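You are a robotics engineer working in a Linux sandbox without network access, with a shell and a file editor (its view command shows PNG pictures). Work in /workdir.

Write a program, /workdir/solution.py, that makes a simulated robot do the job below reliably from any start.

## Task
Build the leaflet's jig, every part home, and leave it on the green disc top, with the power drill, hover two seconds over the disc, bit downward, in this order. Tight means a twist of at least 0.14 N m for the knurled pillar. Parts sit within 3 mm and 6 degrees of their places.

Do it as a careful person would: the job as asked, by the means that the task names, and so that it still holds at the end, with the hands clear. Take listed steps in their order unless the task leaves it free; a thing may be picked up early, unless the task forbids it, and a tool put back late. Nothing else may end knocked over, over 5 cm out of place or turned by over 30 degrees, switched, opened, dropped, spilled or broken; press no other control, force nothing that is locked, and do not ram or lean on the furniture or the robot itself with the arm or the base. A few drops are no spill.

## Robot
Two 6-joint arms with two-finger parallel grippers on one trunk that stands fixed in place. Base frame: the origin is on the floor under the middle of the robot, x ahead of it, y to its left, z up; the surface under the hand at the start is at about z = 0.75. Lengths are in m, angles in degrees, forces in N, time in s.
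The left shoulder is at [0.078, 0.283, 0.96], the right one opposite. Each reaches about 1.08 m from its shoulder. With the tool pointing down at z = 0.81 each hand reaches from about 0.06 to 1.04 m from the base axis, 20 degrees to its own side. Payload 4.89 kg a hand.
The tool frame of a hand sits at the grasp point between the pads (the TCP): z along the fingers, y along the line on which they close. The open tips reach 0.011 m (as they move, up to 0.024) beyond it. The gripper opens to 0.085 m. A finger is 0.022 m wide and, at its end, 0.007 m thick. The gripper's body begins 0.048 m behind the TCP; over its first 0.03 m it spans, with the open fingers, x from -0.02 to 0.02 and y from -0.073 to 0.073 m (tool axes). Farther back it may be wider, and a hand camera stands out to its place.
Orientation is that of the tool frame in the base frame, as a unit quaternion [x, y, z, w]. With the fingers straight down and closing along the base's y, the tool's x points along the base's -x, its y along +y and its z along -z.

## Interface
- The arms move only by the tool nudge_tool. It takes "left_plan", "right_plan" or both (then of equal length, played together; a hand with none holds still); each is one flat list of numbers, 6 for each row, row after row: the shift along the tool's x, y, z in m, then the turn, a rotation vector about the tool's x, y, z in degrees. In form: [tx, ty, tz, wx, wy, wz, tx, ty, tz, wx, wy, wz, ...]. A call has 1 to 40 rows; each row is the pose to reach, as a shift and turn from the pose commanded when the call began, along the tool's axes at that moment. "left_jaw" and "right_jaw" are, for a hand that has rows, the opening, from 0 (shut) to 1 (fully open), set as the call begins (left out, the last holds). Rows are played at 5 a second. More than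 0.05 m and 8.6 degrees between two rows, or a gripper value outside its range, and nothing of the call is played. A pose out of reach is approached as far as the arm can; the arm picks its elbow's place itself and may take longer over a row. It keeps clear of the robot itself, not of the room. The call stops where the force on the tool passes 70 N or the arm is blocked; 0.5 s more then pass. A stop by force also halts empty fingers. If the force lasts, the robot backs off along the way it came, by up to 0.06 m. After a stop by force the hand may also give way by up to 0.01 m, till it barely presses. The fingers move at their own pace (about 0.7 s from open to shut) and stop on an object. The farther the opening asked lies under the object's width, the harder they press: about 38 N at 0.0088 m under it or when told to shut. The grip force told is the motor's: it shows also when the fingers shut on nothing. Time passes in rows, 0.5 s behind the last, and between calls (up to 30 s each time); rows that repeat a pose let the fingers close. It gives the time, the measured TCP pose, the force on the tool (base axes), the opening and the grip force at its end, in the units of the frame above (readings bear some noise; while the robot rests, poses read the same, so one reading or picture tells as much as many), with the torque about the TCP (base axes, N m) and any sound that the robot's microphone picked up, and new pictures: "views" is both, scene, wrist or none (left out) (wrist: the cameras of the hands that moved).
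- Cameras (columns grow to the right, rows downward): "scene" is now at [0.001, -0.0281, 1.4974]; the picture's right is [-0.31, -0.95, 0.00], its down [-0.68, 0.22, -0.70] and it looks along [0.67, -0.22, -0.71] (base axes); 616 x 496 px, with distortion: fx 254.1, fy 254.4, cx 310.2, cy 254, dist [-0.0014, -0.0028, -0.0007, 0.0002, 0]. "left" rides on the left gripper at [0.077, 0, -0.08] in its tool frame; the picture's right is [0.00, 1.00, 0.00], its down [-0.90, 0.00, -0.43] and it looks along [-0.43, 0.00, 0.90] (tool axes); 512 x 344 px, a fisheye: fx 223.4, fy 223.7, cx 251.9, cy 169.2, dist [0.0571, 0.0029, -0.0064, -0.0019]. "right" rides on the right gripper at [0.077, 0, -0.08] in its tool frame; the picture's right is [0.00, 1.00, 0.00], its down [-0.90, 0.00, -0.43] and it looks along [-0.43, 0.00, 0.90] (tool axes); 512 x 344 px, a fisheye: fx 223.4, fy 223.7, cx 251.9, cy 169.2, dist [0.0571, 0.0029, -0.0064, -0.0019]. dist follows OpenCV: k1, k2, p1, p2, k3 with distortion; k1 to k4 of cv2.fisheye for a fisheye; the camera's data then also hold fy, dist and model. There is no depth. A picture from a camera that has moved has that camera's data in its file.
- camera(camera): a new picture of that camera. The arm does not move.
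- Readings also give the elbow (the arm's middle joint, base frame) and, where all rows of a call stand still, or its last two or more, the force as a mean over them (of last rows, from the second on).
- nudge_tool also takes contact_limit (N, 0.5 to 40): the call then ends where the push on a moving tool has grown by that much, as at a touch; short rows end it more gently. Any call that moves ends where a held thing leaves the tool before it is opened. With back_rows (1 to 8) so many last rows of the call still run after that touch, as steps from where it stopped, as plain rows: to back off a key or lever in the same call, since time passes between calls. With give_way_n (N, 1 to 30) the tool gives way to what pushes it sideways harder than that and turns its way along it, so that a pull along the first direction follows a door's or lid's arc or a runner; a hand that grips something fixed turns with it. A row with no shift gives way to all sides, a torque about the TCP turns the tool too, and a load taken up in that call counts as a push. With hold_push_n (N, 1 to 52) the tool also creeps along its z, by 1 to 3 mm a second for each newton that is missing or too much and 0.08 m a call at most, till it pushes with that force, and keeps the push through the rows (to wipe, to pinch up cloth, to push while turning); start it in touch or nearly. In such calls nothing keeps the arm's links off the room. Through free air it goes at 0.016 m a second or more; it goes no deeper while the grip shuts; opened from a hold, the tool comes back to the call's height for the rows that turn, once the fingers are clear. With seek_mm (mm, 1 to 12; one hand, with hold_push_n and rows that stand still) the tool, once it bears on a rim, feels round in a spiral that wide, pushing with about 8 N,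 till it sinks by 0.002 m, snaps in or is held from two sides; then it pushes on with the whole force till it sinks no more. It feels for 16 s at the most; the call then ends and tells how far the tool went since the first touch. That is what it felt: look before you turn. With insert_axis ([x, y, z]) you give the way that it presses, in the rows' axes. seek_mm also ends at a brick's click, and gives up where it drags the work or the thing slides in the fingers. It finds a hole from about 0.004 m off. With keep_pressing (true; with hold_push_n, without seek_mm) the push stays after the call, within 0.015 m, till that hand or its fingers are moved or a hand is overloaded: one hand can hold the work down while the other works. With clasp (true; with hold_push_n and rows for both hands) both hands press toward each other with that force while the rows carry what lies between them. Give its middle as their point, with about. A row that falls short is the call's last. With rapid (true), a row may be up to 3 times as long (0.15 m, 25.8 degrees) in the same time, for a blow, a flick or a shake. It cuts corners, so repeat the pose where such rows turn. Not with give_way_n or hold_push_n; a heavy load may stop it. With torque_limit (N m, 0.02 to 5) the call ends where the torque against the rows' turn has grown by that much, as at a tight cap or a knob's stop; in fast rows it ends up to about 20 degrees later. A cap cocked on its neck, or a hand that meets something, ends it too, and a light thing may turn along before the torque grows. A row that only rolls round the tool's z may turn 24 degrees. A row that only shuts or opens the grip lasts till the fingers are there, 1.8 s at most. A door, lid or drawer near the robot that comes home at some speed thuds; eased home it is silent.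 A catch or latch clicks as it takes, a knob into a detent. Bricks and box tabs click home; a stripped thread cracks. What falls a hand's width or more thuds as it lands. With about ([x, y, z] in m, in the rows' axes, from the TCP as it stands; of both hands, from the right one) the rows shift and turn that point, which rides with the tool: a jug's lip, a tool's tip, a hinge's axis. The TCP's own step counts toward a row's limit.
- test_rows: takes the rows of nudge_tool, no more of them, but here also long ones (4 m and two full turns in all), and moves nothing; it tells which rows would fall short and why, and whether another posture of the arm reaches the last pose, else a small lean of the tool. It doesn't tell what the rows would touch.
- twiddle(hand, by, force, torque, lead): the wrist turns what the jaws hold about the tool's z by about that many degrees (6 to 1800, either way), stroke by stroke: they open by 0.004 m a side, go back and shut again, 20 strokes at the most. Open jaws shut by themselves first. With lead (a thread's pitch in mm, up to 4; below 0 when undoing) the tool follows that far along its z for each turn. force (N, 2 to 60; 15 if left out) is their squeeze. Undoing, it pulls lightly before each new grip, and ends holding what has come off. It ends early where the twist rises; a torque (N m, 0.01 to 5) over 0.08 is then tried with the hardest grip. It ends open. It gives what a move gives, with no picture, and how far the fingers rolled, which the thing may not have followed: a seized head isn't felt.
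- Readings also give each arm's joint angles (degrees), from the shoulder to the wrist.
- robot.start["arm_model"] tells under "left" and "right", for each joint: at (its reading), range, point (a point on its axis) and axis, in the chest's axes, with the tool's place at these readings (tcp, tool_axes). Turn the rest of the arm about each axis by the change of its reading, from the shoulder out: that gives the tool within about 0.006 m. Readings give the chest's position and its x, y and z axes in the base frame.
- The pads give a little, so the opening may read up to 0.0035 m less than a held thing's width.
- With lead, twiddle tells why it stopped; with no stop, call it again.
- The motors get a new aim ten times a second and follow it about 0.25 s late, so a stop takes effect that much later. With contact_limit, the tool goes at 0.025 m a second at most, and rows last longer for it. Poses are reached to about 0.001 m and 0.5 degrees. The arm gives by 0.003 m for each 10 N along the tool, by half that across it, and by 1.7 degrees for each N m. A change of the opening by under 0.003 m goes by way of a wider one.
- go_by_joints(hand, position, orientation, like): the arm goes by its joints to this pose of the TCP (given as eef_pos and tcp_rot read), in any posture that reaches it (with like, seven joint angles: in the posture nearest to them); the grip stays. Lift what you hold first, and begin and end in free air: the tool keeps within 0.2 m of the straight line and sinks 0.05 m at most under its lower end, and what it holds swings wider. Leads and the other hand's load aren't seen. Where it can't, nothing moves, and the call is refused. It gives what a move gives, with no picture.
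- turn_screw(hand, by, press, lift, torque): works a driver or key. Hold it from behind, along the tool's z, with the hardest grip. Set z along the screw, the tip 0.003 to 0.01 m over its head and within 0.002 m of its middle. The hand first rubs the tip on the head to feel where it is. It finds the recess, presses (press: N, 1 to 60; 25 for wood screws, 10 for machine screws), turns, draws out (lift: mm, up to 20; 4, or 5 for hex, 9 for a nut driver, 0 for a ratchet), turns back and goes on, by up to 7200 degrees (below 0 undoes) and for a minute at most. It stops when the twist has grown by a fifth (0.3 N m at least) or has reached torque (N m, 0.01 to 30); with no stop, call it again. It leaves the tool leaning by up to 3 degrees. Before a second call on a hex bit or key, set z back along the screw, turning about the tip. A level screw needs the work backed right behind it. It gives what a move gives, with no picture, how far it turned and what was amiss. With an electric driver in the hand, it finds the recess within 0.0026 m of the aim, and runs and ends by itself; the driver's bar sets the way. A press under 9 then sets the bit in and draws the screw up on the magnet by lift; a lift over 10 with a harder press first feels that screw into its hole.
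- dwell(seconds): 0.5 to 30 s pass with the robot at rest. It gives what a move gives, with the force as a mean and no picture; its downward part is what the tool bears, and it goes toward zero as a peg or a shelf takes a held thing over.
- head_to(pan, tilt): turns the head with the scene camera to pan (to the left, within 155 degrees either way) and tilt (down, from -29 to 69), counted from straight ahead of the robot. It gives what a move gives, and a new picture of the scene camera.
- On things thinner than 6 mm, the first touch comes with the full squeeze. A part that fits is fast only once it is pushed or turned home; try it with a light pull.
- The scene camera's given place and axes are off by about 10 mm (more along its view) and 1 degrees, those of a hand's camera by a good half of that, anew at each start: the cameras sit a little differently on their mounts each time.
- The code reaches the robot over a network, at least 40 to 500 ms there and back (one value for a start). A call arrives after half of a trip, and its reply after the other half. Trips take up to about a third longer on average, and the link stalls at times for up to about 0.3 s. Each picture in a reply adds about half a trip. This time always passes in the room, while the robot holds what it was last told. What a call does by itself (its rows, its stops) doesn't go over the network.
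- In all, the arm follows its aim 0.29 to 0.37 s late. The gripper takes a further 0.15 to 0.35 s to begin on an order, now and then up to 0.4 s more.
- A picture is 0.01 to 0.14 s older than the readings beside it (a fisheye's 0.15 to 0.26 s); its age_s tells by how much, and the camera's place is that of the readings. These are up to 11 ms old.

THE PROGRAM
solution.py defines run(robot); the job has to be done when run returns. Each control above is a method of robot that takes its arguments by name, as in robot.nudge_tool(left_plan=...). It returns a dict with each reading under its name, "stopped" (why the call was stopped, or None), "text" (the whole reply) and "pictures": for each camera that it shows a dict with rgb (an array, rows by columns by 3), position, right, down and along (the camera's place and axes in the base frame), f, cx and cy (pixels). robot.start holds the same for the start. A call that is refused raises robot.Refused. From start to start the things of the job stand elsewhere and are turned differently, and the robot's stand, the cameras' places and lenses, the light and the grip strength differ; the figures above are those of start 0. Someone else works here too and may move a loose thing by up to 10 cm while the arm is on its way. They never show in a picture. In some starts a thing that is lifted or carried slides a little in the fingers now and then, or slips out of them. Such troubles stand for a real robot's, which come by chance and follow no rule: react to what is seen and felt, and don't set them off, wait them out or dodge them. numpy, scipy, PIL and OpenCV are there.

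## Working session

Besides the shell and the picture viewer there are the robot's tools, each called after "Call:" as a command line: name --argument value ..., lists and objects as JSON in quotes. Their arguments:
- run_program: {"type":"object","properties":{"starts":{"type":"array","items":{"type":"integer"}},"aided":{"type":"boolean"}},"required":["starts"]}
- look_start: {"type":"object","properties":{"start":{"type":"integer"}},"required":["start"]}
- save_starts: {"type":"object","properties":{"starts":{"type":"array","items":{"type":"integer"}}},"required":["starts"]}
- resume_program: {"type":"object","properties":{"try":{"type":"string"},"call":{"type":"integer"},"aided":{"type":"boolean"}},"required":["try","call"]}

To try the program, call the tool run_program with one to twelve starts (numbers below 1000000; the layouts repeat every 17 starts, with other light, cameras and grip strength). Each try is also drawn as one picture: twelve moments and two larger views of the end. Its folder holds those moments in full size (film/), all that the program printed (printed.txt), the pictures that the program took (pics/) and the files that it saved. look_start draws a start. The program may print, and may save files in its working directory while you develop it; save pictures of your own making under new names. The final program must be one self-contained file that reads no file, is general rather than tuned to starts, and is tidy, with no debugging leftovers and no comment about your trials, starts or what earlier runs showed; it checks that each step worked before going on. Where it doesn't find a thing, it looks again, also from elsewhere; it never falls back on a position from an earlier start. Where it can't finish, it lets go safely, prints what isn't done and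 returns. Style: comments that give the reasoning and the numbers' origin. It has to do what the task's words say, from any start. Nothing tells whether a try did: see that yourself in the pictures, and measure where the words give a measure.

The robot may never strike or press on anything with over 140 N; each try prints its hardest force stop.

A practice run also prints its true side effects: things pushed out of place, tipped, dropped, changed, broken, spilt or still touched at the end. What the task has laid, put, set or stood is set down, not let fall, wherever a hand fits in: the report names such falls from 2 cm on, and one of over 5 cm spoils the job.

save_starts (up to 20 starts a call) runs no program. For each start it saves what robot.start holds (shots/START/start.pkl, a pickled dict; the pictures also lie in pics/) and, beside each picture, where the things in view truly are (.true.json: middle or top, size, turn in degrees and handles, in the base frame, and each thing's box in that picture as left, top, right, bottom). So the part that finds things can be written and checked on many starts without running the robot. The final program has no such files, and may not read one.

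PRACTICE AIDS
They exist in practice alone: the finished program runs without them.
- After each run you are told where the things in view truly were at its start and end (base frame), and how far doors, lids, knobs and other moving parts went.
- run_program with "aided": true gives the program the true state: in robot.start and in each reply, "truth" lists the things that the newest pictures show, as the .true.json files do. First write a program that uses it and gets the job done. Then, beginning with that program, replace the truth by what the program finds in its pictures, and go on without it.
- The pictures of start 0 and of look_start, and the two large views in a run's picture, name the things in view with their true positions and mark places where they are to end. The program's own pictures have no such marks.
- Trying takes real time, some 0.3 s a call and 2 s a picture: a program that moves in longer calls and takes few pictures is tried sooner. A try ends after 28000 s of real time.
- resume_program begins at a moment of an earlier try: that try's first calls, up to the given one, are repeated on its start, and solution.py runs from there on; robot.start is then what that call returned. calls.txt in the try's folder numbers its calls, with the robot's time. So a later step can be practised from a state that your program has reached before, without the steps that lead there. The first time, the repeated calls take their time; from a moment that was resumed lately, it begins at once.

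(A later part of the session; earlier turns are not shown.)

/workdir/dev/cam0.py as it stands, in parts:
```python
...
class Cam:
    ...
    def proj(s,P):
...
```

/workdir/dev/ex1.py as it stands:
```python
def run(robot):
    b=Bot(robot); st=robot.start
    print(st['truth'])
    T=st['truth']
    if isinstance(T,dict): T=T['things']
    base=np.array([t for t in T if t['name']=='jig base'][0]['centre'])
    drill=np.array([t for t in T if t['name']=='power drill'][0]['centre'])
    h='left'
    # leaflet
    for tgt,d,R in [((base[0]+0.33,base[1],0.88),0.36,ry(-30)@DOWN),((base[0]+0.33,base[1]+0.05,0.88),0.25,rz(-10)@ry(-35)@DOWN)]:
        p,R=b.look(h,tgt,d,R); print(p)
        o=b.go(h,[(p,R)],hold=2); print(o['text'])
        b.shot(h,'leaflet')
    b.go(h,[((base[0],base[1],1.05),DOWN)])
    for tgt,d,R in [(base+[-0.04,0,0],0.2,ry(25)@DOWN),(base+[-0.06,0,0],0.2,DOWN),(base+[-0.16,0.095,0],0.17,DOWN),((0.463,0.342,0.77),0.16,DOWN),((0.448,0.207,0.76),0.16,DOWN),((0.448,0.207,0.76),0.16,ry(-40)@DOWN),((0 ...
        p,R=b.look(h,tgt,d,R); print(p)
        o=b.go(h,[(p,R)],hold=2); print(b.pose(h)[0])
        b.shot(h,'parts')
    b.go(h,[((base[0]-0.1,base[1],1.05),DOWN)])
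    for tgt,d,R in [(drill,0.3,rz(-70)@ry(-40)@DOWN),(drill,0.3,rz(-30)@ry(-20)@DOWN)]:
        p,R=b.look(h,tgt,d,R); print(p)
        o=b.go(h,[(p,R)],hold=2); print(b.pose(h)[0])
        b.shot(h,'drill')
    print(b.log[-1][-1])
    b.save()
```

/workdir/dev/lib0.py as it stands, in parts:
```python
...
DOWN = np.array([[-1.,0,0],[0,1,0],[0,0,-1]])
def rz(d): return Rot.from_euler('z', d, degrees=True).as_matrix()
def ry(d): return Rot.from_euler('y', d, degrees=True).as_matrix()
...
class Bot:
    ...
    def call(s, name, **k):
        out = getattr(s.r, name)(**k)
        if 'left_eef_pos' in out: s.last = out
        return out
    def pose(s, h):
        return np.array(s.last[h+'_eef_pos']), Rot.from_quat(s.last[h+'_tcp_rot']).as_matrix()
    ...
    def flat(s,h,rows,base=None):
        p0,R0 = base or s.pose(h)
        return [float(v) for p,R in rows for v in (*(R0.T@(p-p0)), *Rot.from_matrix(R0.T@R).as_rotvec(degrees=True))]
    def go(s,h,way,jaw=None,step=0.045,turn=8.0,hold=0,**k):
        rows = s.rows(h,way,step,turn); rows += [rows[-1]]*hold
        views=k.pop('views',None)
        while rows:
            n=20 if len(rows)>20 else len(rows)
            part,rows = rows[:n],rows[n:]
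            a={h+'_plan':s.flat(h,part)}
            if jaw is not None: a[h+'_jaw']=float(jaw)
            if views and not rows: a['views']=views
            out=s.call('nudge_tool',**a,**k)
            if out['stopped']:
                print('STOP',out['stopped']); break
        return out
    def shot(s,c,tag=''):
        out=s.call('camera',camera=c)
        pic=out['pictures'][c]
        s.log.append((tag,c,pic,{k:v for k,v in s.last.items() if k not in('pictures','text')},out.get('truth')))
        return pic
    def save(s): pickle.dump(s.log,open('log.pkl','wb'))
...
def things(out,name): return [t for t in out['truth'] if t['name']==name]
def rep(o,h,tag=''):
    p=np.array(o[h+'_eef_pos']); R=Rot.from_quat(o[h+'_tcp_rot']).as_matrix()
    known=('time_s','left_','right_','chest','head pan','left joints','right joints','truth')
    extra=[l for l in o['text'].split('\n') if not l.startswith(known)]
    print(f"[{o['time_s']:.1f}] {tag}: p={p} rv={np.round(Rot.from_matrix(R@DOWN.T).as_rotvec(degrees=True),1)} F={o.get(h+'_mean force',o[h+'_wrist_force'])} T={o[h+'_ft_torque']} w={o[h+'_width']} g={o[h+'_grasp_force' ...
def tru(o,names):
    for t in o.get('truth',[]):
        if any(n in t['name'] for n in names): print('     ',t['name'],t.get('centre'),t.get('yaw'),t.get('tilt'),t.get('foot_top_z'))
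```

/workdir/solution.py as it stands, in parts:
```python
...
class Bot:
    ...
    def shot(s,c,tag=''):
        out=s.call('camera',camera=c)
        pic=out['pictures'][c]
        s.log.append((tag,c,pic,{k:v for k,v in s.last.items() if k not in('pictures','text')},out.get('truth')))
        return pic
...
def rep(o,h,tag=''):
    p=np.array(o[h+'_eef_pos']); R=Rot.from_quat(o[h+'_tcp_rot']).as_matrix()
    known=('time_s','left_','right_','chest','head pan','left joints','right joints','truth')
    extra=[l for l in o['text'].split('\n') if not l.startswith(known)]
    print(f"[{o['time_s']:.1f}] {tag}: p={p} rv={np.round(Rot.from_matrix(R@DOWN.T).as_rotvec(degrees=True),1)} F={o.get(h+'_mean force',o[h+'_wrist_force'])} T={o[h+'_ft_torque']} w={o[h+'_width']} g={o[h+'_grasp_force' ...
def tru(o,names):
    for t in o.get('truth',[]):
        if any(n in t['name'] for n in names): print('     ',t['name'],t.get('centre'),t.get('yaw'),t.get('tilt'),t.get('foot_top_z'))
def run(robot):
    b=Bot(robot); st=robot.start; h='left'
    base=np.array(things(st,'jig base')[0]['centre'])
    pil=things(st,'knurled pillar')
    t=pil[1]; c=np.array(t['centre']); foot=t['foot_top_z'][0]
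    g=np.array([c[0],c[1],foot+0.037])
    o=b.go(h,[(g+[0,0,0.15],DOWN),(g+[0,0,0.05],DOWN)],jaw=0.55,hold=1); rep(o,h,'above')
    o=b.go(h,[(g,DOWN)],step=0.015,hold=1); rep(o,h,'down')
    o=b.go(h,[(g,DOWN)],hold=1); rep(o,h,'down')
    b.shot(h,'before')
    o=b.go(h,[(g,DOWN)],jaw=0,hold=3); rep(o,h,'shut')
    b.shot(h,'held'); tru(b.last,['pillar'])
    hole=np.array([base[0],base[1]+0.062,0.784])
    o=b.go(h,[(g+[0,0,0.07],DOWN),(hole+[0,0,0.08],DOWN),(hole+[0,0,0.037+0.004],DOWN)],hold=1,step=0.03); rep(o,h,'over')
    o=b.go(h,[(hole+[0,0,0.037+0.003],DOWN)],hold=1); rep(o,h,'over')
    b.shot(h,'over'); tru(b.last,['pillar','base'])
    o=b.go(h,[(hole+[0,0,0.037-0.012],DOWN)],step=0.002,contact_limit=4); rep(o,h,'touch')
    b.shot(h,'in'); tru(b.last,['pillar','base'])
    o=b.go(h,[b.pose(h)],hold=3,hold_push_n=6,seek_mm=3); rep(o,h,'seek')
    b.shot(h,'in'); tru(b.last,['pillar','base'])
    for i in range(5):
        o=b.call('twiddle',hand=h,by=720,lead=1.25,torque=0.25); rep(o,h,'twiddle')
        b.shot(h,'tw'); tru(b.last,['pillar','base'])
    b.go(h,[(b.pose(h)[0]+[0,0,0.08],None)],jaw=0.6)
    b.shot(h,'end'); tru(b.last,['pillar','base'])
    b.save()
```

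View /workdir/pics/b.png

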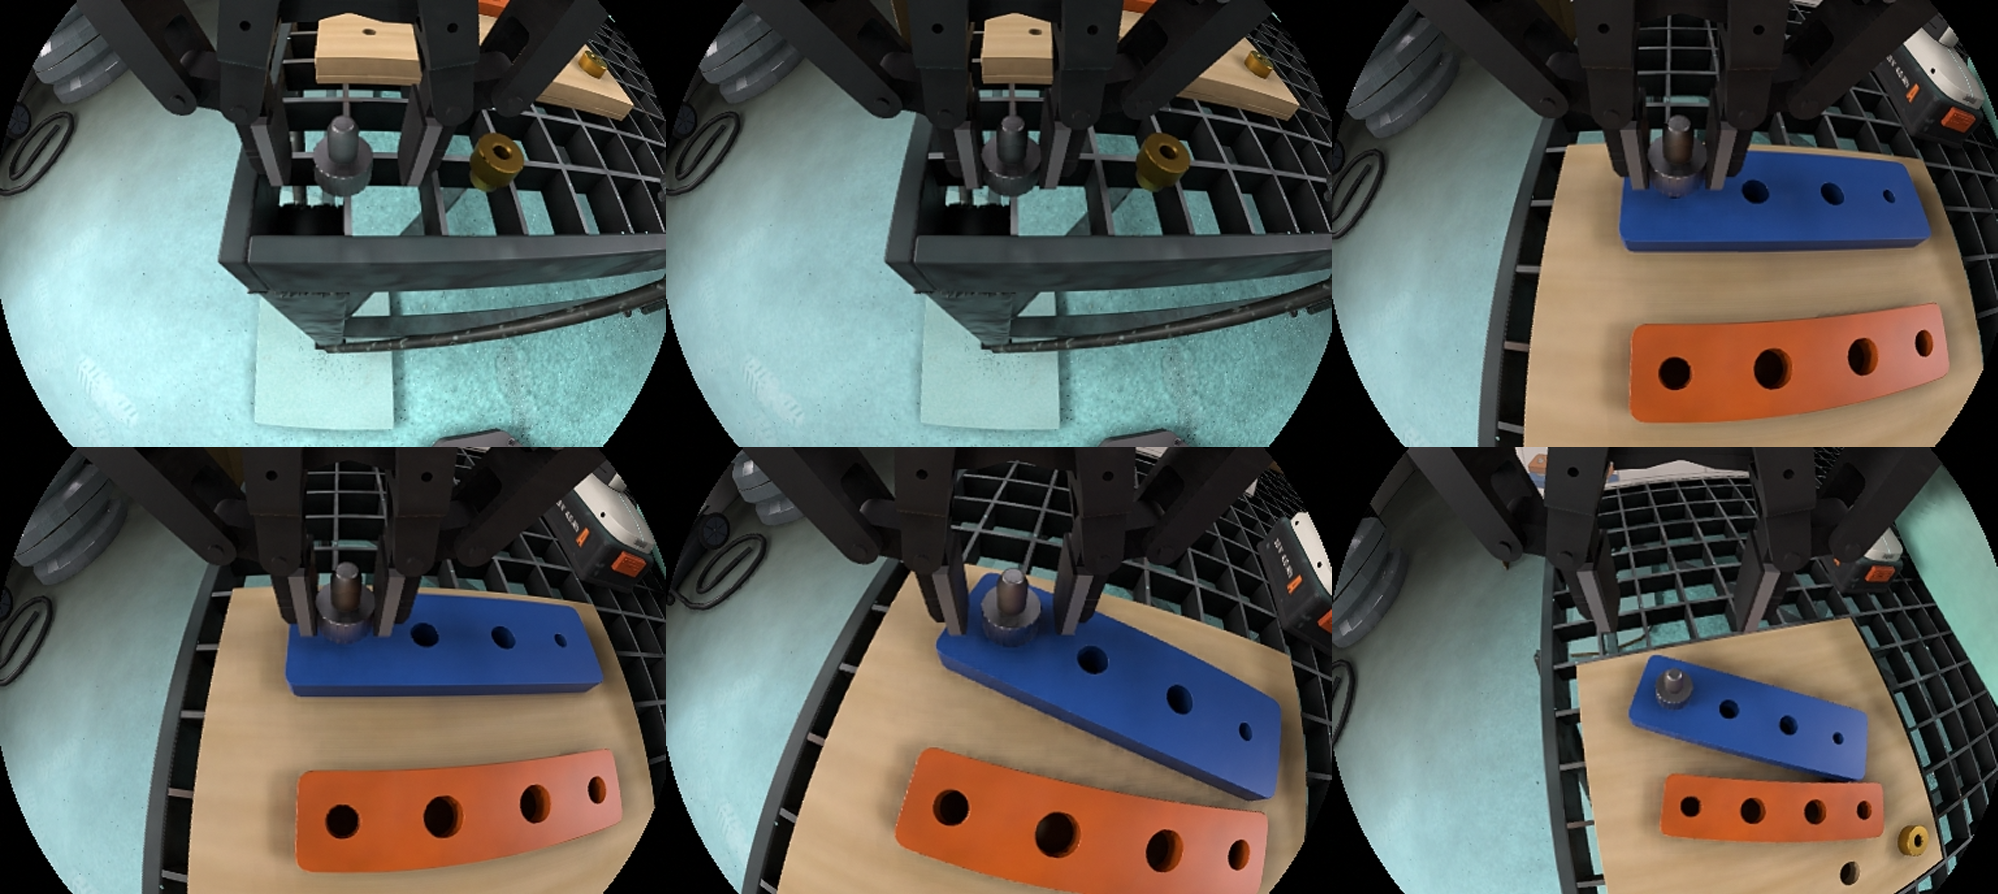

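View /workdir/runs/004_start1/film.png

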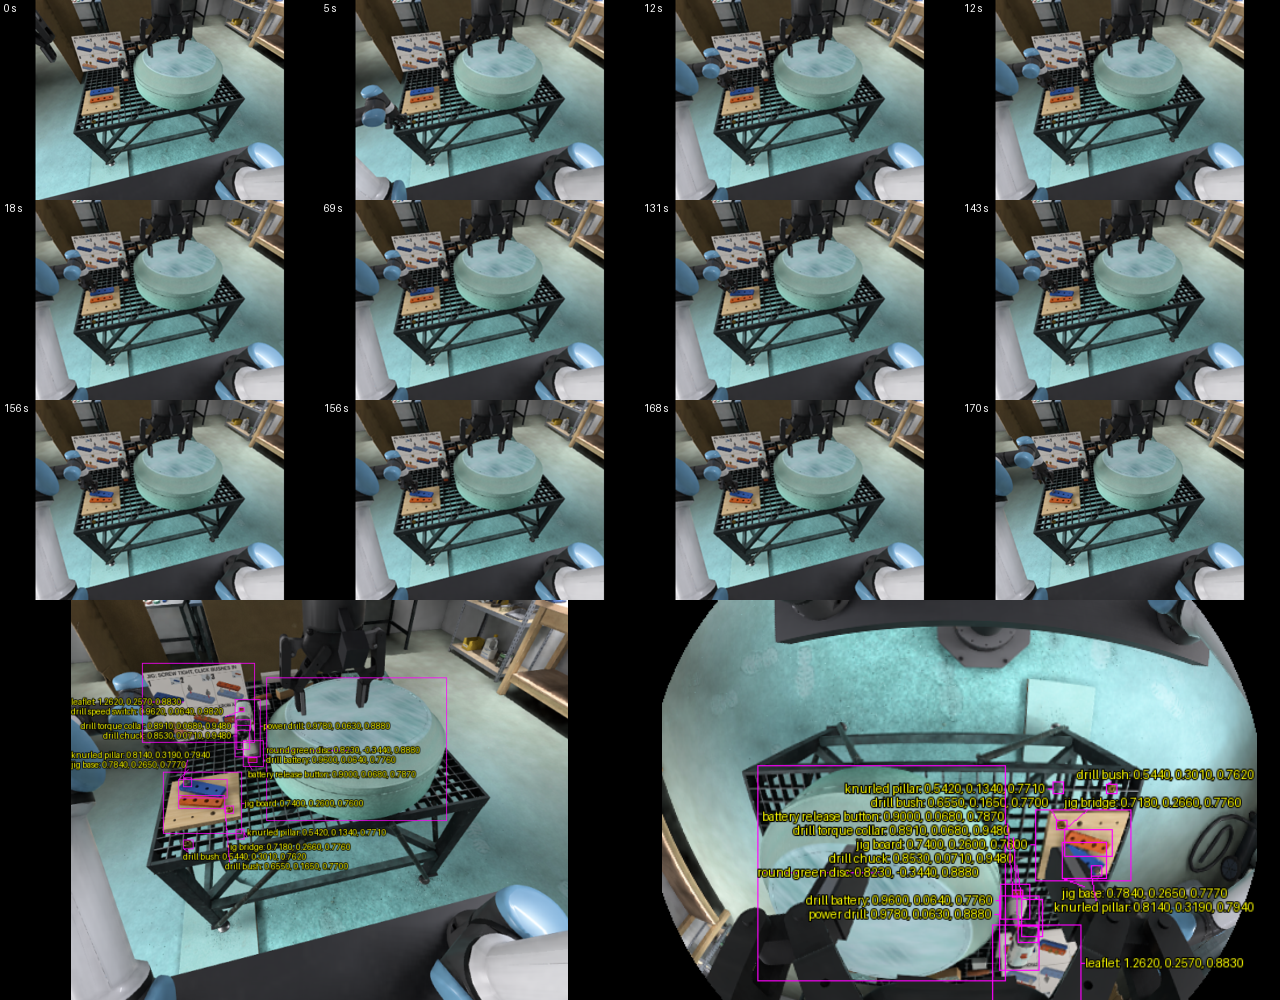

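```bash
cd /workdir; cat > dev/ex3.py <<'EOF'
def run(robot):
    b=Bot(robot); st=robot.start; h='left'
    cmd=b.pose(h)
    def mv(q,hold=1,step=0.045,tag='',**k):
        nonlocal cmd
        q=np.array(q,float); n=max(1,int(np.ceil(np.linalg.norm(q-cmd[0])/step)))
        rows=[(cmd[0]+(q-cmd[0])*i/n,DOWN) for i in range(1,n+1)]+[(q,DOWN)]*hold
        o=b.call('nudge_tool',left_plan=b.flat(h,rows,cmd),**k); d=q-cmd[0]; cmd=(q,DOWN)
        print(f"{o['time_s']:.1f} move {np.round(d*1000,1)} err {np.round((b.pose(h)[0]-q)*1000,1)} {tag}",o['left_tcp_rot'])
    P=np.array([0.55,0.3,0.9])
    mv(P); mv(P); 
    o=b.call('dwell',seconds=2); print(o['text']); 
    for d in [(0,0,-0.03),(0,0,0.03),(0,0,-0.03),(0,0,0.03),(0.1,0,0),(-0.1,0,0),(0,0.1,0),(0,-0.1,0),(0.001,0,0),(0.001,0,0),(0.001,0,0),(-0.001,0,0),(-0.001,0,0),(-0.001,0,0),(0,0.001,0),(0,0.001,0),(0,0.001,0),(0,-0.001,0),(0,-0.001,0),(0,-0.001,0),(0,0,-0.005),(0,0,-0.005),(0,0,-0.005),(0,0,0.015)]:
        mv(cmd[0]+d)
    for d in [(0.1,0,0),(-0.1,0,0),(0,0,-0.03),(0,0,0.03),(0,0,-0.03)]:
        mv(cmd[0]+d,step=0.005,tag='slow')
    b.go(h,[((0.45,0.4,1.15),DOWN)])
    h='right'
    dr=things(st,'power drill')[0]; yaw=dr['yaw']; c=np.array(dr['centre']); f=np.array([np.cos(np.radians(yaw)),np.sin(np.radians(yaw)),0])
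    R=rz(yaw-180)@DOWN
    g=np.array([c[0],c[1],0.960])+f*0.0
    o=b.go(h,[(g+[-0.1,0,0.2],R),(g+[0,0,0.1],R)],hold=1); rep(o,h,'above'); b.shot(h)
    o=b.go(h,[(g,R)],step=0.01,hold=1,contact_limit=8); rep(o,h,'down'); b.shot(h)
    o=b.go(h,[b.pose(h)],jaw=0,hold=4); rep(o,h,'shut'); b.shot(h)
    o=b.go(h,[(g+[0,0,0.015],R)],step=0.005,hold=1); rep(o,h,'lift')
    o=b.call('dwell',seconds=2); rep(o,h,'dwell'); b.shot(h); b.shot('scene'); tru(b.last,['drill'])
    o=b.go(h,[(g+[0,0,0.06],R)],step=0.01,hold=1); rep(o,h,'lift')
    for a in (15,30,45):
        o=b.go(h,[(g+[0,0,0.06],R@ry(-a))],turn=3,hold=1); rep(o,h,'tilt %d'%a)
        o=b.call('dwell',seconds=2); rep(o,h,'dwell'); b.shot(h); b.shot('scene'); tru(b.last,['power'])
    b.save()
EOF
cat dev/lib0.py dev/ex3.py > solution.py
```

```text
(no output)
```

Call:
run_program --starts '[6]' --aided true

```text
start 6: the program ran to its end; ended at 88 s after 57 calls; force stops 0; side effects: none; picture: runs/005_start6/film.png
truly, at the start (base frame, m): green disc top top [0.712, -0.388, 0.997], turned 0.0 degrees; jig base middle [0.715, 0.26, 0.777], turned -90.0 degrees; jig bridge middle [0.632, 0.26, 0.776], turned -90.0 degrees; knurled pillar middle [0.554, 0.035, 0.771], turned 152.0 degrees; drill bush middle [0.477, 0.119, 0.762], turned 41.0 degrees; knurled pillar middle [0.469, 0.288, 0.771], turned -160.0 degrees; drill bush middle [0.555, 0.165, 0.77], turned 0.0 degrees; power drill middle [0.806, 0.046, 0.888], turned 164.0 degrees; round green disc middle [0.713, -0.388, 0.888], turned 0.0 degrees; drill chuck middle [0.686, 0.081, 0.948], turned to 0.0 degrees (shut 0.0, open 360.0)
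truly, at the end (base frame, m): green disc top top [0.712, -0.388, 0.997], turned 0.0 degrees; jig base middle [0.715, 0.26, 0.777], turned -90.0 degrees; jig bridge middle [0.632, 0.26, 0.776], turned -90.0 degrees; knurled pillar middle [0.554, 0.035, 0.771], turned 152.0 degrees; drill bush middle [0.477, 0.119, 0.762], turned 41.0 degrees; knurled pillar middle [0.469, 0.288, 0.771], turned -160.0 degrees; drill bush middle [0.555, 0.165, 0.77], turned 0.0 degrees; power drill middle [0.841, 0.035, 0.96], turned 164.0 degrees; round green disc middle [0.713, -0.388, 0.888], turned 0.0 degrees; drill speed switch middle [0.785, 0.052, 1.035], slid to 0.0 (shut 0.0, open 0.012); drill torque collar middle [0.74, 0.064, 0.971], turned to 240.0 degrees (shut 0.0, open 240.0); drill chuck middle [0.708, 0.074, 0.953], turned to -0.0 degrees (shut 0.0, open 360.0); drill battery middle [0.877, 0.023, 0.853], turned 164.0 degrees; battery release button middle [0.821, 0.039, 0.834], turned to -0.0 degrees (shut 0.0, open 12.0); jig board middle [0.64, 0.26, 0.76], turned -90.0 degrees
truly, parts that move: drill chuck turns from 0 (shut) to 360 (open) degrees: 0 at the start, 0 to 0 on the way, -0 at the end; drill torque collar turns from 0 (shut) to 240 (open) degrees: 240 at the start, 240 to 240 on the way, 240 at the end; battery release button turns from 0 (shut) to 12 (open) degrees: -0 at the start, -0 to -0 on the way, -0 at the end; drill speed switch slides from 0 (shut) to 12 (open) mm: 0 at the start, 0 to 0 on the way, 0 at the end
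.134 ] rv=[  0.1  -0.3 -15.7] F=[-1.4, -0.1, 0.7] T=[0.02, -0.01, 0.01] w=0.0853 g=0.1 stop=None ['right hand out of reach, approached as far as the arm can: row 11 (row 11: joint 3 at its end (1 is at the shoulder); short by 0.036 m and 0.0 degrees)']
[64.1] down: p=[0.8057 0.0463 0.9598] rv=[  0.1   0.3 -15.9] F=[-1.3, 0.0, 0.1] T=[0.01, 0.01, 0.03] w=0.0853 g=0.1 stop=None []
[66.5] shut: p=[0.8057 0.0462 0.9601] rv=[  0.    0.5 -15.9] F=[-0.99, -1.74, 0.47] T=[0.01, -0.04, 0.02] w=0.0595 g=37.9 stop=None []
[68.2] lift: p=[0.8074 0.0468 0.9752] rv=[ -0.2  -0.1 -15.9] F=[-0.1, 0.3, -14.2] T=[-0.11, -0.02, 0.02] w=0.0595 g=37.7 stop=None []
[70.7] dwell: p=[0.8073 0.0468 0.9753] rv=[ -0.2  -0.1 -15.9] F=[0.67, 0.12, -13.26] T=[-0.07, -0.04, -0.01] w=0.0595 g=37.6 stop=None []
      drill bush [0.477, 0.119, 0.762] 41.0 0 [0.75, 0.774]
      drill bush [0.555, 0.165, 0.77] 0.0 0 [0.758, 0.782]
      power drill [0.822, 0.043, 0.903] 164.0 166 [0.796, 1.01]
      drill speed switch [0.785, 0.053, 0.99] None None None
      drill torque collar [0.727, 0.07, 0.94] None None None
      drill chuck [0.692, 0.08, 0.931] None None None
      drill battery [0.831, 0.04, 0.789] 164.0 166 [0.75, 0.829]
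[72.6] lift: p=[0.8046 0.0448 1.009 ] rv=[  0.6  -0.6 -16.3] F=[0.5, -0.1, -16.6] T=[-0.01, -0.01, 0.01] w=0.0595 g=37.0 stop=None ['right hand out of reach, approached as far as the arm can: row 5 (row 5: joint 3 at its end (1 is at the shoulder); short by 0.01 m and 0.0 degrees)']
[75.4] tilt 15: p=[0.8045 0.0456 1.02  ] rv=[ -2.  -14.6 -15.8] F=[0.9, 0.3, -16.9] T=[0.1, 0.38, 0.03] w=0.0595 g=37.9 stop=None []
[77.9] dwell: p=[0.8046 0.0456 1.0201] rv=[ -2.  -14.6 -15.8] F=[-0.09, -0.07, -17.18] T=[0.08, 0.36, 0.01] w=0.0595 g=37.2 stop=None []
      power drill [0.836, 0.037, 0.954] 164.0 151 [0.837, 1.071]
[81.0] tilt 30: p=[0.8068 0.0467 1.0201] rv=[ -4.2 -29.8 -15.5] F=[-1.1, 0.1, -17.7] T=[0.1, 0.37, 0.03] w=0.0595 g=37.3 stop=None []
[83.5] dwell: p=[0.8067 0.0467 1.0199] rv=[ -4.2 -29.8 -15.5] F=[0.22, -0.15, -16.95] T=[0.06, 0.35, 0.04] w=0.0595 g=37.6 stop=None []
      power drill [0.838, 0.037, 0.956] 164.0 154 [0.84, 1.072]
[85.8] tilt 45: p=[0.8057 0.0451 1.0206] rv=[ -6.2 -44.4 -15.2] F=[0.1, -0.6, -16.9] T=[0.12, 0.39, 0.01] w=0.0595 g=37.2 stop=None []
[88.3] dwell: p=[0.8059 0.0451 1.0199] rv=[ -6.4 -44.6 -15.1] F=[-0.06, 0.0, -17.09] T=[0.12, 0.44, 0.02] w=0.0595 g=37.8 stop=None []
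      power drill [0.841, 0.035, 0.96] 164.0 151 [0.843, 1.077]
```

```bash
cd /workdir; cat runs/005_start6/printed.txt | grep -v "^right_\|^chest\|^head"| cut -c1-220
```

```text
2.7 move [ 127.3   84.7 -355.8] err [-0.9 -0.3  0. ]  [0.0, 1.0, 0.0, 0.0]
3.8 move [0. 0. 0.] err [-1.  -0.4  0. ]  [0.0, 1.0, 0.0, 0.0]
time_s: 6.3
left_eef_pos: [0.549, 0.2996, 0.9]
left_tcp_rot: [0.0, 1.0, 0.0, 0.0]
left_wrist_force: [-0.6, 0.5, 0.0]
left_mean force: [0.07, 0.03, 0.06]
left_ft_torque: [0.01, -0.05, -0.02]
left_width: 0.0852
left_grasp_force: 0.2
left_joint angles: [-1.6, 9.9, 0.0, 117.3, 127.2, 90.0, -1.6]
left_elbow: [0.1344, 0.4141, 1.3788]
7.4 move [  0.   0. -30.] err [-0.4  0.5 -0.4]  [0.0, 1.0, 0.0, 0.0]
8.4 move [ 0.  0. 30.] err [-0.7  0.4  0.2]  [0.0, 1.0, 0.0, 0.0]
9.5 move [  0.   0. -30.] err [-0.7  0.4  0.1]  [0.0, 1.0, 0.0, 0.0]
10.6 move [ 0.  0. 30.] err [-1.   0.5 -0.4]  [0.0, 1.0, 0.0, 0.0]
12.0 move [100.   0.   0.] err [0.2 0.7 0.1]  [0.0, 1.0, 0.0, -0.001]
13.5 move [-100.    0.    0.] err [1.  0.2 0. ]  [0.0, 1.0, 0.0, 0.001]
15.0 move [  0. 100.   0.] err [ 0.   0.5 -0.5]  [0.0, 1.0, -0.001, 0.0]
16.4 move [   0. -100.    0.] err [-0.1 -0.2  0.6]  [0.0, 1.0, 0.0, 0.0]
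17.5 move [1. 0. 0.] err [0.2 0.4 0.5]  [0.0, 1.0, 0.0, 0.0]
18.6 move [1. 0. 0.] err [ 0.1 -0.5  0.4]  [0.0, 1.0, 0.0, 0.0]
19.6 move [1. 0. 0.] err [-0.9 -0.4  0.4]  [0.0, 1.0, 0.0, 0.0]
20.7 move [-1.  0.  0.] err [ 0.1 -0.4  0.4]  [0.0, 1.0, 0.0, 0.0]
21.8 move [-1.  0.  0.] err [ 0.2 -0.   0.7]  [0.0, 1.0, 0.0, 0.0]
22.8 move [-1.  0.  0.] err [0.3 0.4 0.5]  [0.0, 1.0, 0.0, 0.0]
23.9 move [0. 1. 0.] err [-0.3  0.5 -0.4]  [0.0, 1.0, 0.0, 0.0]
24.9 move [0. 1. 0.] err [ 0.3  0.5 -0.2]  [0.0, 1.0, 0.0, 0.0]
26.0 move [0. 1. 0.] err [-0.7 -0.2 -0.2]  [0.0, 1.0, 0.0, 0.0]
27.1 move [ 0. -1.  0.] err [-0.7  0.8 -0.2]  [0.0, 1.0, 0.0, 0.0]
28.1 move [ 0. -1.  0.] err [-0.1  0.3 -0.3]  [0.0, 1.0, 0.0, 0.0]
29.2 move [ 0. -1.  0.] err [-0.4  0.4 -0.2]  [0.0, 1.0, 0.0, 0.0]
30.2 move [ 0.  0. -5.] err [0.  0.1 0.2]  [0.0, 1.0, 0.0, 0.0]
31.3 move [ 0.  0. -5.] err [0.  0.1 0.4]  [0.0, 1.0, 0.0, 0.0]
32.4 move [ 0.  0. -5.] err [ 0.2 -0.  -0.1]  [0.0, 1.0, 0.0, 0.0]
33.4 move [ 0.  0. 15.] err [ 0.2 -0.   0.7]  [0.0, 1.0, 0.0, 0.0]
38.3 move [100.   0.   0.] err [-0.2 -0.   0. ] slow [0.0, 1.0, 0.0, 0.0]
43.2 move [-100.    0.    0.] err [ 0.4 -0.1  0.2] slow [0.0, 1.0, 0.0, 0.0]
45.5 move [  0.   0. -30.] err [-0.5  0.2  0.4] slow [0.0, 1.0, 0.0, 0.0]
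47.7 move [ 0.  0. 30.] err [-0.7  0.1  0. ] slow [0.0, 1.0, 0.0, 0.0]
50.0 move [  0.   0. -30.] err [-0.3 -0.3  0.4] slow [0.0, 1.0, 0.0, 0.0]
[54.9] above: p=[0.7296 0.0457 1.134 ] rv=[  0.1  -0.3 -15.7] F=[-1.4, -0.1, 0.7] T=[0.02, -0.01, 0.01] w=0.0853 g=0.1 stop=None ['right hand out of reach, approached as far as the arm can: row 11 (row 11: joint 3 at its
[64.1] down: p=[0.8057 0.0463 0.9598] rv=[  0.1   0.3 -15.9] F=[-1.3, 0.0, 0.1] T=[0.01, 0.01, 0.03] w=0.0853 g=0.1 stop=None []
[66.5] shut: p=[0.8057 0.0462 0.9601] rv=[  0.    0.5 -15.9] F=[-0.99, -1.74, 0.47] T=[0.01, -0.04, 0.02] w=0.0595 g=37.9 stop=None []
[68.2] lift: p=[0.8074 0.0468 0.9752] rv=[ -0.2  -0.1 -15.9] F=[-0.1, 0.3, -14.2] T=[-0.11, -0.02, 0.02] w=0.0595 g=37.7 stop=None []
[70.7] dwell: p=[0.8073 0.0468 0.9753] rv=[ -0.2  -0.1 -15.9] F=[0.67, 0.12, -13.26] T=[-0.07, -0.04, -0.01] w=0.0595 g=37.6 stop=None []
      drill bush [0.477, 0.119, 0.762] 41.0 0 [0.75, 0.774]
      drill bush [0.555, 0.165, 0.77] 0.0 0 [0.758, 0.782]
      power drill [0.822, 0.043, 0.903] 164.0 166 [0.796, 1.01]
      drill speed switch [0.785, 0.053, 0.99] None None None
      drill torque collar [0.727, 0.07, 0.94] None None None
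      drill chuck [0.692, 0.08, 0.931] None None None
      drill battery [0.831, 0.04, 0.789] 164.0 166 [0.75, 0.829]
[72.6] lift: p=[0.8046 0.0448 1.009 ] rv=[  0.6  -0.6 -16.3] F=[0.5, -0.1, -16.6] T=[-0.01, -0.01, 0.01] w=0.0595 g=37.0 stop=None ['right hand out of reach, approached as far as the arm can: row 5 (row 5: joint 3 at its
[75.4] tilt 15: p=[0.8045 0.0456 1.02  ] rv=[ -2.  -14.6 -15.8] F=[0.9, 0.3, -16.9] T=[0.1, 0.38, 0.03] w=0.0595 g=37.9 stop=None []
[77.9] dwell: p=[0.8046 0.0456 1.0201] rv=[ -2.  -14.6 -15.8] F=[-0.09, -0.07, -17.18] T=[0.08, 0.36, 0.01] w=0.0595 g=37.2 stop=None []
      power drill [0.836, 0.037, 0.954] 164.0 151 [0.837, 1.071]
[81.0] tilt 30: p=[0.8068 0.0467 1.0201] rv=[ -4.2 -29.8 -15.5] F=[-1.1, 0.1, -17.7] T=[0.1, 0.37, 0.03] w=0.0595 g=37.3 stop=None []
[83.5] dwell: p=[0.8067 0.0467 1.0199] rv=[ -4.2 -29.8 -15.5] F=[0.22, -0.15, -16.95] T=[0.06, 0.35, 0.04] w=0.0595 g=37.6 stop=None []
      power drill [0.838, 0.037, 0.956] 164.0 154 [0.84, 1.072]
[85.8] tilt 45: p=[0.8057 0.0451 1.0206] rv=[ -6.2 -44.4 -15.2] F=[0.1, -0.6, -16.9] T=[0.12, 0.39, 0.01] w=0.0595 g=37.2 stop=None []
[88.3] dwell: p=[0.8059 0.0451 1.0199] rv=[ -6.4 -44.6 -15.1] F=[-0.06, 0.0, -17.09] T=[0.12, 0.44, 0.02] w=0.0595 g=37.8 stop=None []
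      power drill [0.841, 0.035, 0.96] 164.0 151 [0.843, 1.077]
```

```bash
cd /workdir; cat > /tmp/cal.py <<'EOF'
import sys,pickle,time; sys.path.insert(0,'dev')
from cam0 import *; from mont import mont
from scipy.spatial.transform import Rotation as Rot
from scipy.optimize import least_squares
from scipy.ndimage import map_coordinates, gaussian_filter1d
import copy
L=pickle.load(open('runs/003_start0/log.pkl','rb'))
C=[Cam(L[i][2]) for i in (2,3,4,5,6,9)]
def fix(c,d):
    e=copy.copy(c); e.p=c.p+c.R@d[:3]; e.R=c.R@Rot.from_rotvec(d[3:6]).as_matrix(); e.K=c.K.copy(); e.K[0,0]*=1+d[6]; e.K[1,1]*=1+d[6]; return e
def model(Ln,W,T,holes):
    P=[];N=[];K=[]
    for u in np.arange(-Ln/2+0.01,Ln/2-0.009,0.004):
        for s in(-1,1): P.append((u,s*W/2,0));N.append((0,s,0));K.append(0)
    for v in np.arange(-W/2+0.009,W/2-0.008,0.003):
        for s in(-1,1): P.append((s*Ln/2,v,0));N.append((s,0,0));K.append(0)
    for k,(u,r) in enumerate(holes):
        for a in np.arange(0,2*np.pi,np.pi/10):
            n=np.array([np.cos(a),np.sin(a),0]);P.append(np.array([u,0,0])+r*n);N.append(-n);K.append(k+1)
    return np.array(P),np.array(N,float),np.array(K),T
def mods(g):
    return [model(0.176,0.054,0.014,[(-g[0],g[2]),(-g[1],g[3]),(g[1],g[3]),(g[0],g[2])]),model(0.16,0.04,0.012,[(-g[0],g[4]),(-g[1],g[5]),(g[1],g[5]),(g[0],g[4])])]
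def place(M,q,c):
    P,N,K,T=M; R=Rot.from_euler('z',q[3]).as_matrix(); P=P@R.T+q[:3]; N=N@R.T
    low=(K==0)&(((c.p-P)*N).sum(1)>0); P=P.copy(); P[low,2]-=T
    return P,N
def edges(c,M,q,reach,which):
    P,N=place(M,q,c); uv=c.proj(P); tang=c.proj(P+1e-4*np.cross([0,0,1],N))-uv; n=np.stack([tang[:,1],-tang[:,0]],1); n/=np.linalg.norm(n,axis=1,keepdims=True)
    n*=np.sign(((c.proj(P+1e-4*N)-uv)*n).sum(1))[:,None]
    t=np.arange(-reach-2,reach+2.01,0.25); S=uv[:,None]+n[:,None]*t[None,:,None]
    im=c.rgb.astype(np.float32)
    prof=np.stack([map_coordinates(im[...,k],[S[...,1],S[...,0]],order=1) for k in range(3)],-1)
    r,g,b=prof[...,0],prof[...,1],prof[...,2]
    out=(r+g)/2 if which==0 else (g+b)/2
    hole=-(b if which==0 else r)
    sig=np.where((M[2]==0)[:,None],out,hole)
    gr=gaussian_filter1d(sig,2.5,axis=1,order=1)*4
    gr[:,:8]=0;gr[:,-8:]=0
    k=np.clip(gr.argmax(1),1,len(t)-2); i=np.arange(len(P)); a,m,e=gr[i,k-1],gr[i,k],gr[i,k+1]
    off=t[k]+0.25*0.5*(a-e)/np.minimum(a-2*m+e,-1e-6)
    ins=prof[i,np.clip(k-8,0,None)]
    col=(ins[:,2]>1.3*ins[:,0]+10) if which==0 else (ins[:,0]>1.5*ins[:,2]+10)&(ins[:,0]>1.35*ins[:,1])
    ok=(m>8)&col&(np.abs(off)<reach-0.3)&(uv[:,0]>4)&(uv[:,0]<507)&(uv[:,1]>4)&(uv[:,1]<339)
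    return ok,uv+n*off[:,None],n
g0=np.array([0.062,0.022,0.0042,0.007,0.0063,0.008])
for FS in (1e-5,0.02):
  x=np.r_[np.zeros(7),0.715,0.26,0.784,np.pi/2,0.632,0.26,0.782,np.pi/2,g0,0]
  for reach in (10,6,3,2,2):
    M=mods(x[15:21])
    E=[[edges(fix(c,x[:7]),M[w],x[7+4*w:11+4*w],reach,w) for w in(0,1)] for c in C]
    def res(x,sp=False):
        M=mods(x[15:21]); R=[]
        for c,e in zip(C,E):
            c=fix(c,x[:7])
            for w in(0,1):
                ok,uv,n=e[w]; P,_=place(M[w],x[7+4*w:11+4*w],c)
                R.append((((c.proj(P)-uv)*n).sum(1)+x[21]*(M[w][2]==0))[ok])
        if sp: return R
        return np.r_[np.concatenate(R),x[6]/FS,(x[15:21]-g0)/(0.001 if reach<4 else 1e-5)]
    x=least_squares(res,x,loss='cauchy',f_scale=max(0.3,reach/5),x_scale='jac').x
  np.set_printoptions(precision=5,suppress=True,linewidth=150)
  print(x[:7],'\n',x[7:15],'\n',x[15:]); print([(len(r),round(float(np.median(np.abs(r))),2)) for r in res(x,True) if len(r)])
EOF
time python3 /tmp/cal.py
```

```text
[-0.0012   0.00096  0.00862 -0.00793  0.00556 -0.00174 -0.     ] 
 [0.71421 0.2598  0.78467 1.57287 0.63125 0.25979 0.78275 1.57202] 
 [ 0.06195  0.02201  0.00419  0.00683  0.0064   0.00814 -0.29214]
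[(164, 0.15), (159, 0.16), (163, 0.15), (157, 0.12), (82, 0.29), (103, 0.18), (59, 0.11), (104, 0.19), (40, 0.09), (148, 0.14), (90, 0.18), (72, 0.14)]
[-0.00116  0.001    0.00867 -0.00776  0.00559 -0.00174 -0.00029] 
 [0.71422 0.25985 0.78468 1.57288 0.63126 0.25984 0.78276 1.57203] 
 [ 0.06196  0.02201  0.00419  0.00683  0.0064   0.00814 -0.29184]
[(164, 0.14), (159, 0.16), (163, 0.15), (157, 0.12), (82, 0.29), (103, 0.18), (59, 0.11), (104, 0.19), (40, 0.09), (148, 0.14), (90, 0.18), (72, 0.14)]
real	0m18.207s
user	0m20.782s
sys	0m0.456s
```

```bash
cd /workdir; cat > dev/lib1.py <<'EOF'
import numpy as np, cv2, pickle
from scipy.spatial.transform import Rotation as Rot
np.set_printoptions(precision=4,suppress=True,linewidth=160)
DOWN = np.array([[-1.,0,0],[0,1,0],[0,0,-1]]); UP=np.array([0,0,1.])
def rz(d): return Rot.from_euler('z', d, degrees=True).as_matrix()
def ry(d): return Rot.from_euler('y', d, degrees=True).as_matrix()
def rx(d): return Rot.from_euler('x', d, degrees=True).as_matrix()
CAM_AT = np.array([0.077,0,-0.08]); CAM_ALONG=np.array([-0.43,0,0.9025])
LOG=[]
class Hand:
    def __init__(s, robot, side):
        s.robot,s.side=robot,side; s.read(robot.start); s.aim=(s.p,s.R)
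    def read(s,o):
        s.o=o; s.p=np.array(o[s.side+'_eef_pos']); s.R=Rot.from_quat(o[s.side+'_tcp_rot']).as_matrix(); return o
    def call(s,name,**k):
        o=s.read(getattr(s.robot,name)(**k))
        if name in('twiddle','go_by_joints'): s.aim=(s.p,s.R)
        return o
    def move(s,*way,jaw=None,step=0.045,turn=8.0,rest=1,**k):
        p,R=s.aim; rows=[]
        for w in way:
            q,Q=w if isinstance(w,tuple) else (w,R)
            q=np.array(q,float); rv=Rot.from_matrix(R.T@Q).as_rotvec()
            n=max(1,int(np.ceil(max(np.linalg.norm(q-p)/step,np.degrees(np.linalg.norm(rv))/turn))))
            rows+=[(p+(q-p)*i/n,R@Rot.from_rotvec(rv*i/n).as_matrix()) for i in range(1,n+1)]
            p,R=q,Q
        rows+=[(p,R)]*rest
        while rows:
            n=min(40,int(170/turn)); part,rows=rows[:n],rows[n:]; p0,R0=s.aim
            a={s.side+'_plan':[float(v) for p,R in part for v in (*(R0.T@(p-p0)),*Rot.from_matrix(R0.T@R).as_rotvec(degrees=True))]}
            if jaw is not None: a[s.side+'_jaw']=float(jaw)
            o=s.call('nudge_tool',**a,**k)
            if o['stopped'] or 'hold_push_n' in k or 'out of reach' in o['text']:
                s.aim=(s.p,s.R)
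                if o['stopped']: break
            else:
                p,R=part[-1]
                if np.linalg.norm(o[s.side+'_wrist_force'])<3: p=p+0.25*(s.p-p); R=R@Rot.from_rotvec(0.25*Rot.from_matrix(R.T@s.R).as_rotvec()).as_matrix()
                s.aim=(p,R)
        return o
    def shot(s,tag='',cam=None):
        cam=cam or s.side; o=s.robot.camera(camera=cam); pic=o['pictures'][cam]; s.truth=o.get('truth',[])
        LOG.append((tag,cam,pic,{k:v for k,v in s.o.items() if k not in('pictures','text')},o.get('truth')))
        return pic
    def rep(s,tag=''):
        o,h=s.o,s.side
        known=('time_s','left_','right_','chest','head pan','left joints','right joints','truth')
        extra=[l for l in o['text'].split('\n') if not l.startswith(known)]
        print(f"[{o['time_s']:.1f}] {tag}: p={s.p} rv={np.round(Rot.from_matrix(s.R@DOWN.T).as_rotvec(degrees=True),1)} F={o.get(h+'_mean force',o[h+'_wrist_force'])} T={o[h+'_ft_torque']} w={o[h+'_width']} g={o[h+'_grasp_force']} {[e[:150] for e in extra]}")
    def tru(s,*names):
        s.shot('tru')
        print('      '+' | '.join(f"{t['name']} {t.get('centre')} {t.get('yaw')} {t.get('tilt')}" for t in s.truth if any(n in t['name'] for n in names)))
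    def thing(s,name): return [t for t in s.truth if t['name']==name]
def look(target,dist,R): return np.array(target)-R@(CAM_AT+CAM_ALONG*dist),R
def things(out,name): return [t for t in out['truth'] if t['name']==name]
def save(): pickle.dump(LOG,open('log.pkl','wb'))
EOF
cat > dev/ex4.py <<'EOF'
def run(robot):
    try: run_(robot)
    finally: save()
def run_(robot):
    L=Hand(robot,'left'); st=robot.start
    base=np.array(things(st,'jig base')[0]['centre']); byaw=0
    def pick(g,R,jaw):
        L.move((g+UP*0.08,R),jaw=jaw); L.move(g,step=0.02); L.move(jaw=0,rest=4); L.rep('shut'); L.move(g+UP*0.08,step=0.03); L.rep('lifted')
    def now():
        L.move((np.array([base[0]-0.02,base[1],0.9]),DOWN)); L.tru('jig b','pillar','bush')
        t=L.thing('jig base')[0]; return np.array(t['centre']),(t['yaw']+90+90)%180-90
    for t,sg in zip(things(st,'knurled pillar'),(1,-1)):
        c=np.array(t['centre']); pick(np.array([c[0],c[1],t['foot_top_z'][0]+0.037]),DOWN,0.55)
        hole=np.array([base[0],base[1],0.784])+rz(byaw)@[0,0.062*sg,0]
        L.move(hole+UP*0.08,hole+UP*0.04,step=0.03)
        L.move(hole+UP*0.028,step=0.002,contact_limit=4); L.rep('touch')
        L.move(rest=4,hold_push_n=6,seek_mm=3); L.rep('seek')
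        L.call('twiddle',hand='left',by=1800,lead=1.25,torque=0.06); L.rep('twiddle'); L.tru('base','pillar')
        L.move((np.r_[L.p[:2],0.8115],DOWN)); L.move(jaw=0,rest=4); L.rep('shut')
        L.move(rest=6,hold_push_n=12); L.rep('push')
        for a in range(12):
            L.move((L.aim[0],L.aim[1]@rz(3)),rest=2); L.rep('turn')
            if abs(L.o['left_ft_torque'][2])>(0.3 if sg>0 else 2): break
        L.tru('base','pillar')
        if sg>0:
            for a in range(8):
                L.move((L.aim[0],L.aim[1]@rz(-2)),rest=2); L.rep('undo')
            L.tru('base','pillar')
            L.move((L.aim[0],L.aim[1]@rz(60)),turn=2,torque_limit=0.3,hold_push_n=12); L.rep('limit')
            L.tru('base','pillar')
        L.move(jaw=0.55,rest=3); L.move(L.p+UP*0.07)
        base,byaw=now()
    t=L.thing('jig bridge')[0]; c=np.array(t['centre']); R=rz((t['yaw']+180)%180-90-90)@DOWN
    pick(np.array([c[0],c[1],0.77+0.024]),R,0.7)
    R=rz(byaw-90)@DOWN; g=np.array([base[0],base[1],0.799+0.024])
    L.move((g+UP*0.05,R),g+UP*0.02,step=0.03); L.shot('bridge')
    L.move(g-UP*0.003,step=0.002,contact_limit=5); L.rep('touch'); L.tru('jig b')
    L.move(rest=6,hold_push_n=10); L.rep('push'); L.tru('jig b')
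    L.move(jaw=0.7,rest=3); L.move(L.p+UP*0.06)
    base,byaw=now()
    for t,sg in zip(things(st,'drill bush'),(1,-1)):
        c=np.array(t['centre']); pick(np.array([c[0],c[1],t['foot_top_z'][0]+0.038]),DOWN,0.55)
        hole=np.array([base[0],base[1],0.811])+rz(byaw)@[0,0.022*sg,0]
        L.move((hole+UP*0.08,R),hole+UP*0.041,step=0.03); L.shot('bush')
        L.move(hole+UP*0.024,step=0.002,contact_limit=4); L.rep('touch')
        L.move(rest=4,hold_push_n=8,seek_mm=3); L.rep('seek'); L.tru('jig b','bush')
        for k in range(10):
            L.move(L.aim[0]-UP*0.0015,rest=2); L.rep('press')
            if L.o['left_wrist_force'][2]>35: break
        L.tru('jig b','bush')
        L.move(L.p+UP*0.003,rest=2); L.rep('back')
        L.move(jaw=0.55,rest=3); L.move(L.p+UP*0.06)
        base,byaw=now()
    for a in (-60,60):
        L.move(look(base+UP*0.02,0.19,rz(a/3)@ry(-35)@DOWN)); L.shot('side')
EOF
cat dev/lib1.py dev/ex4.py > solution.py
```

```text
(no output)
```

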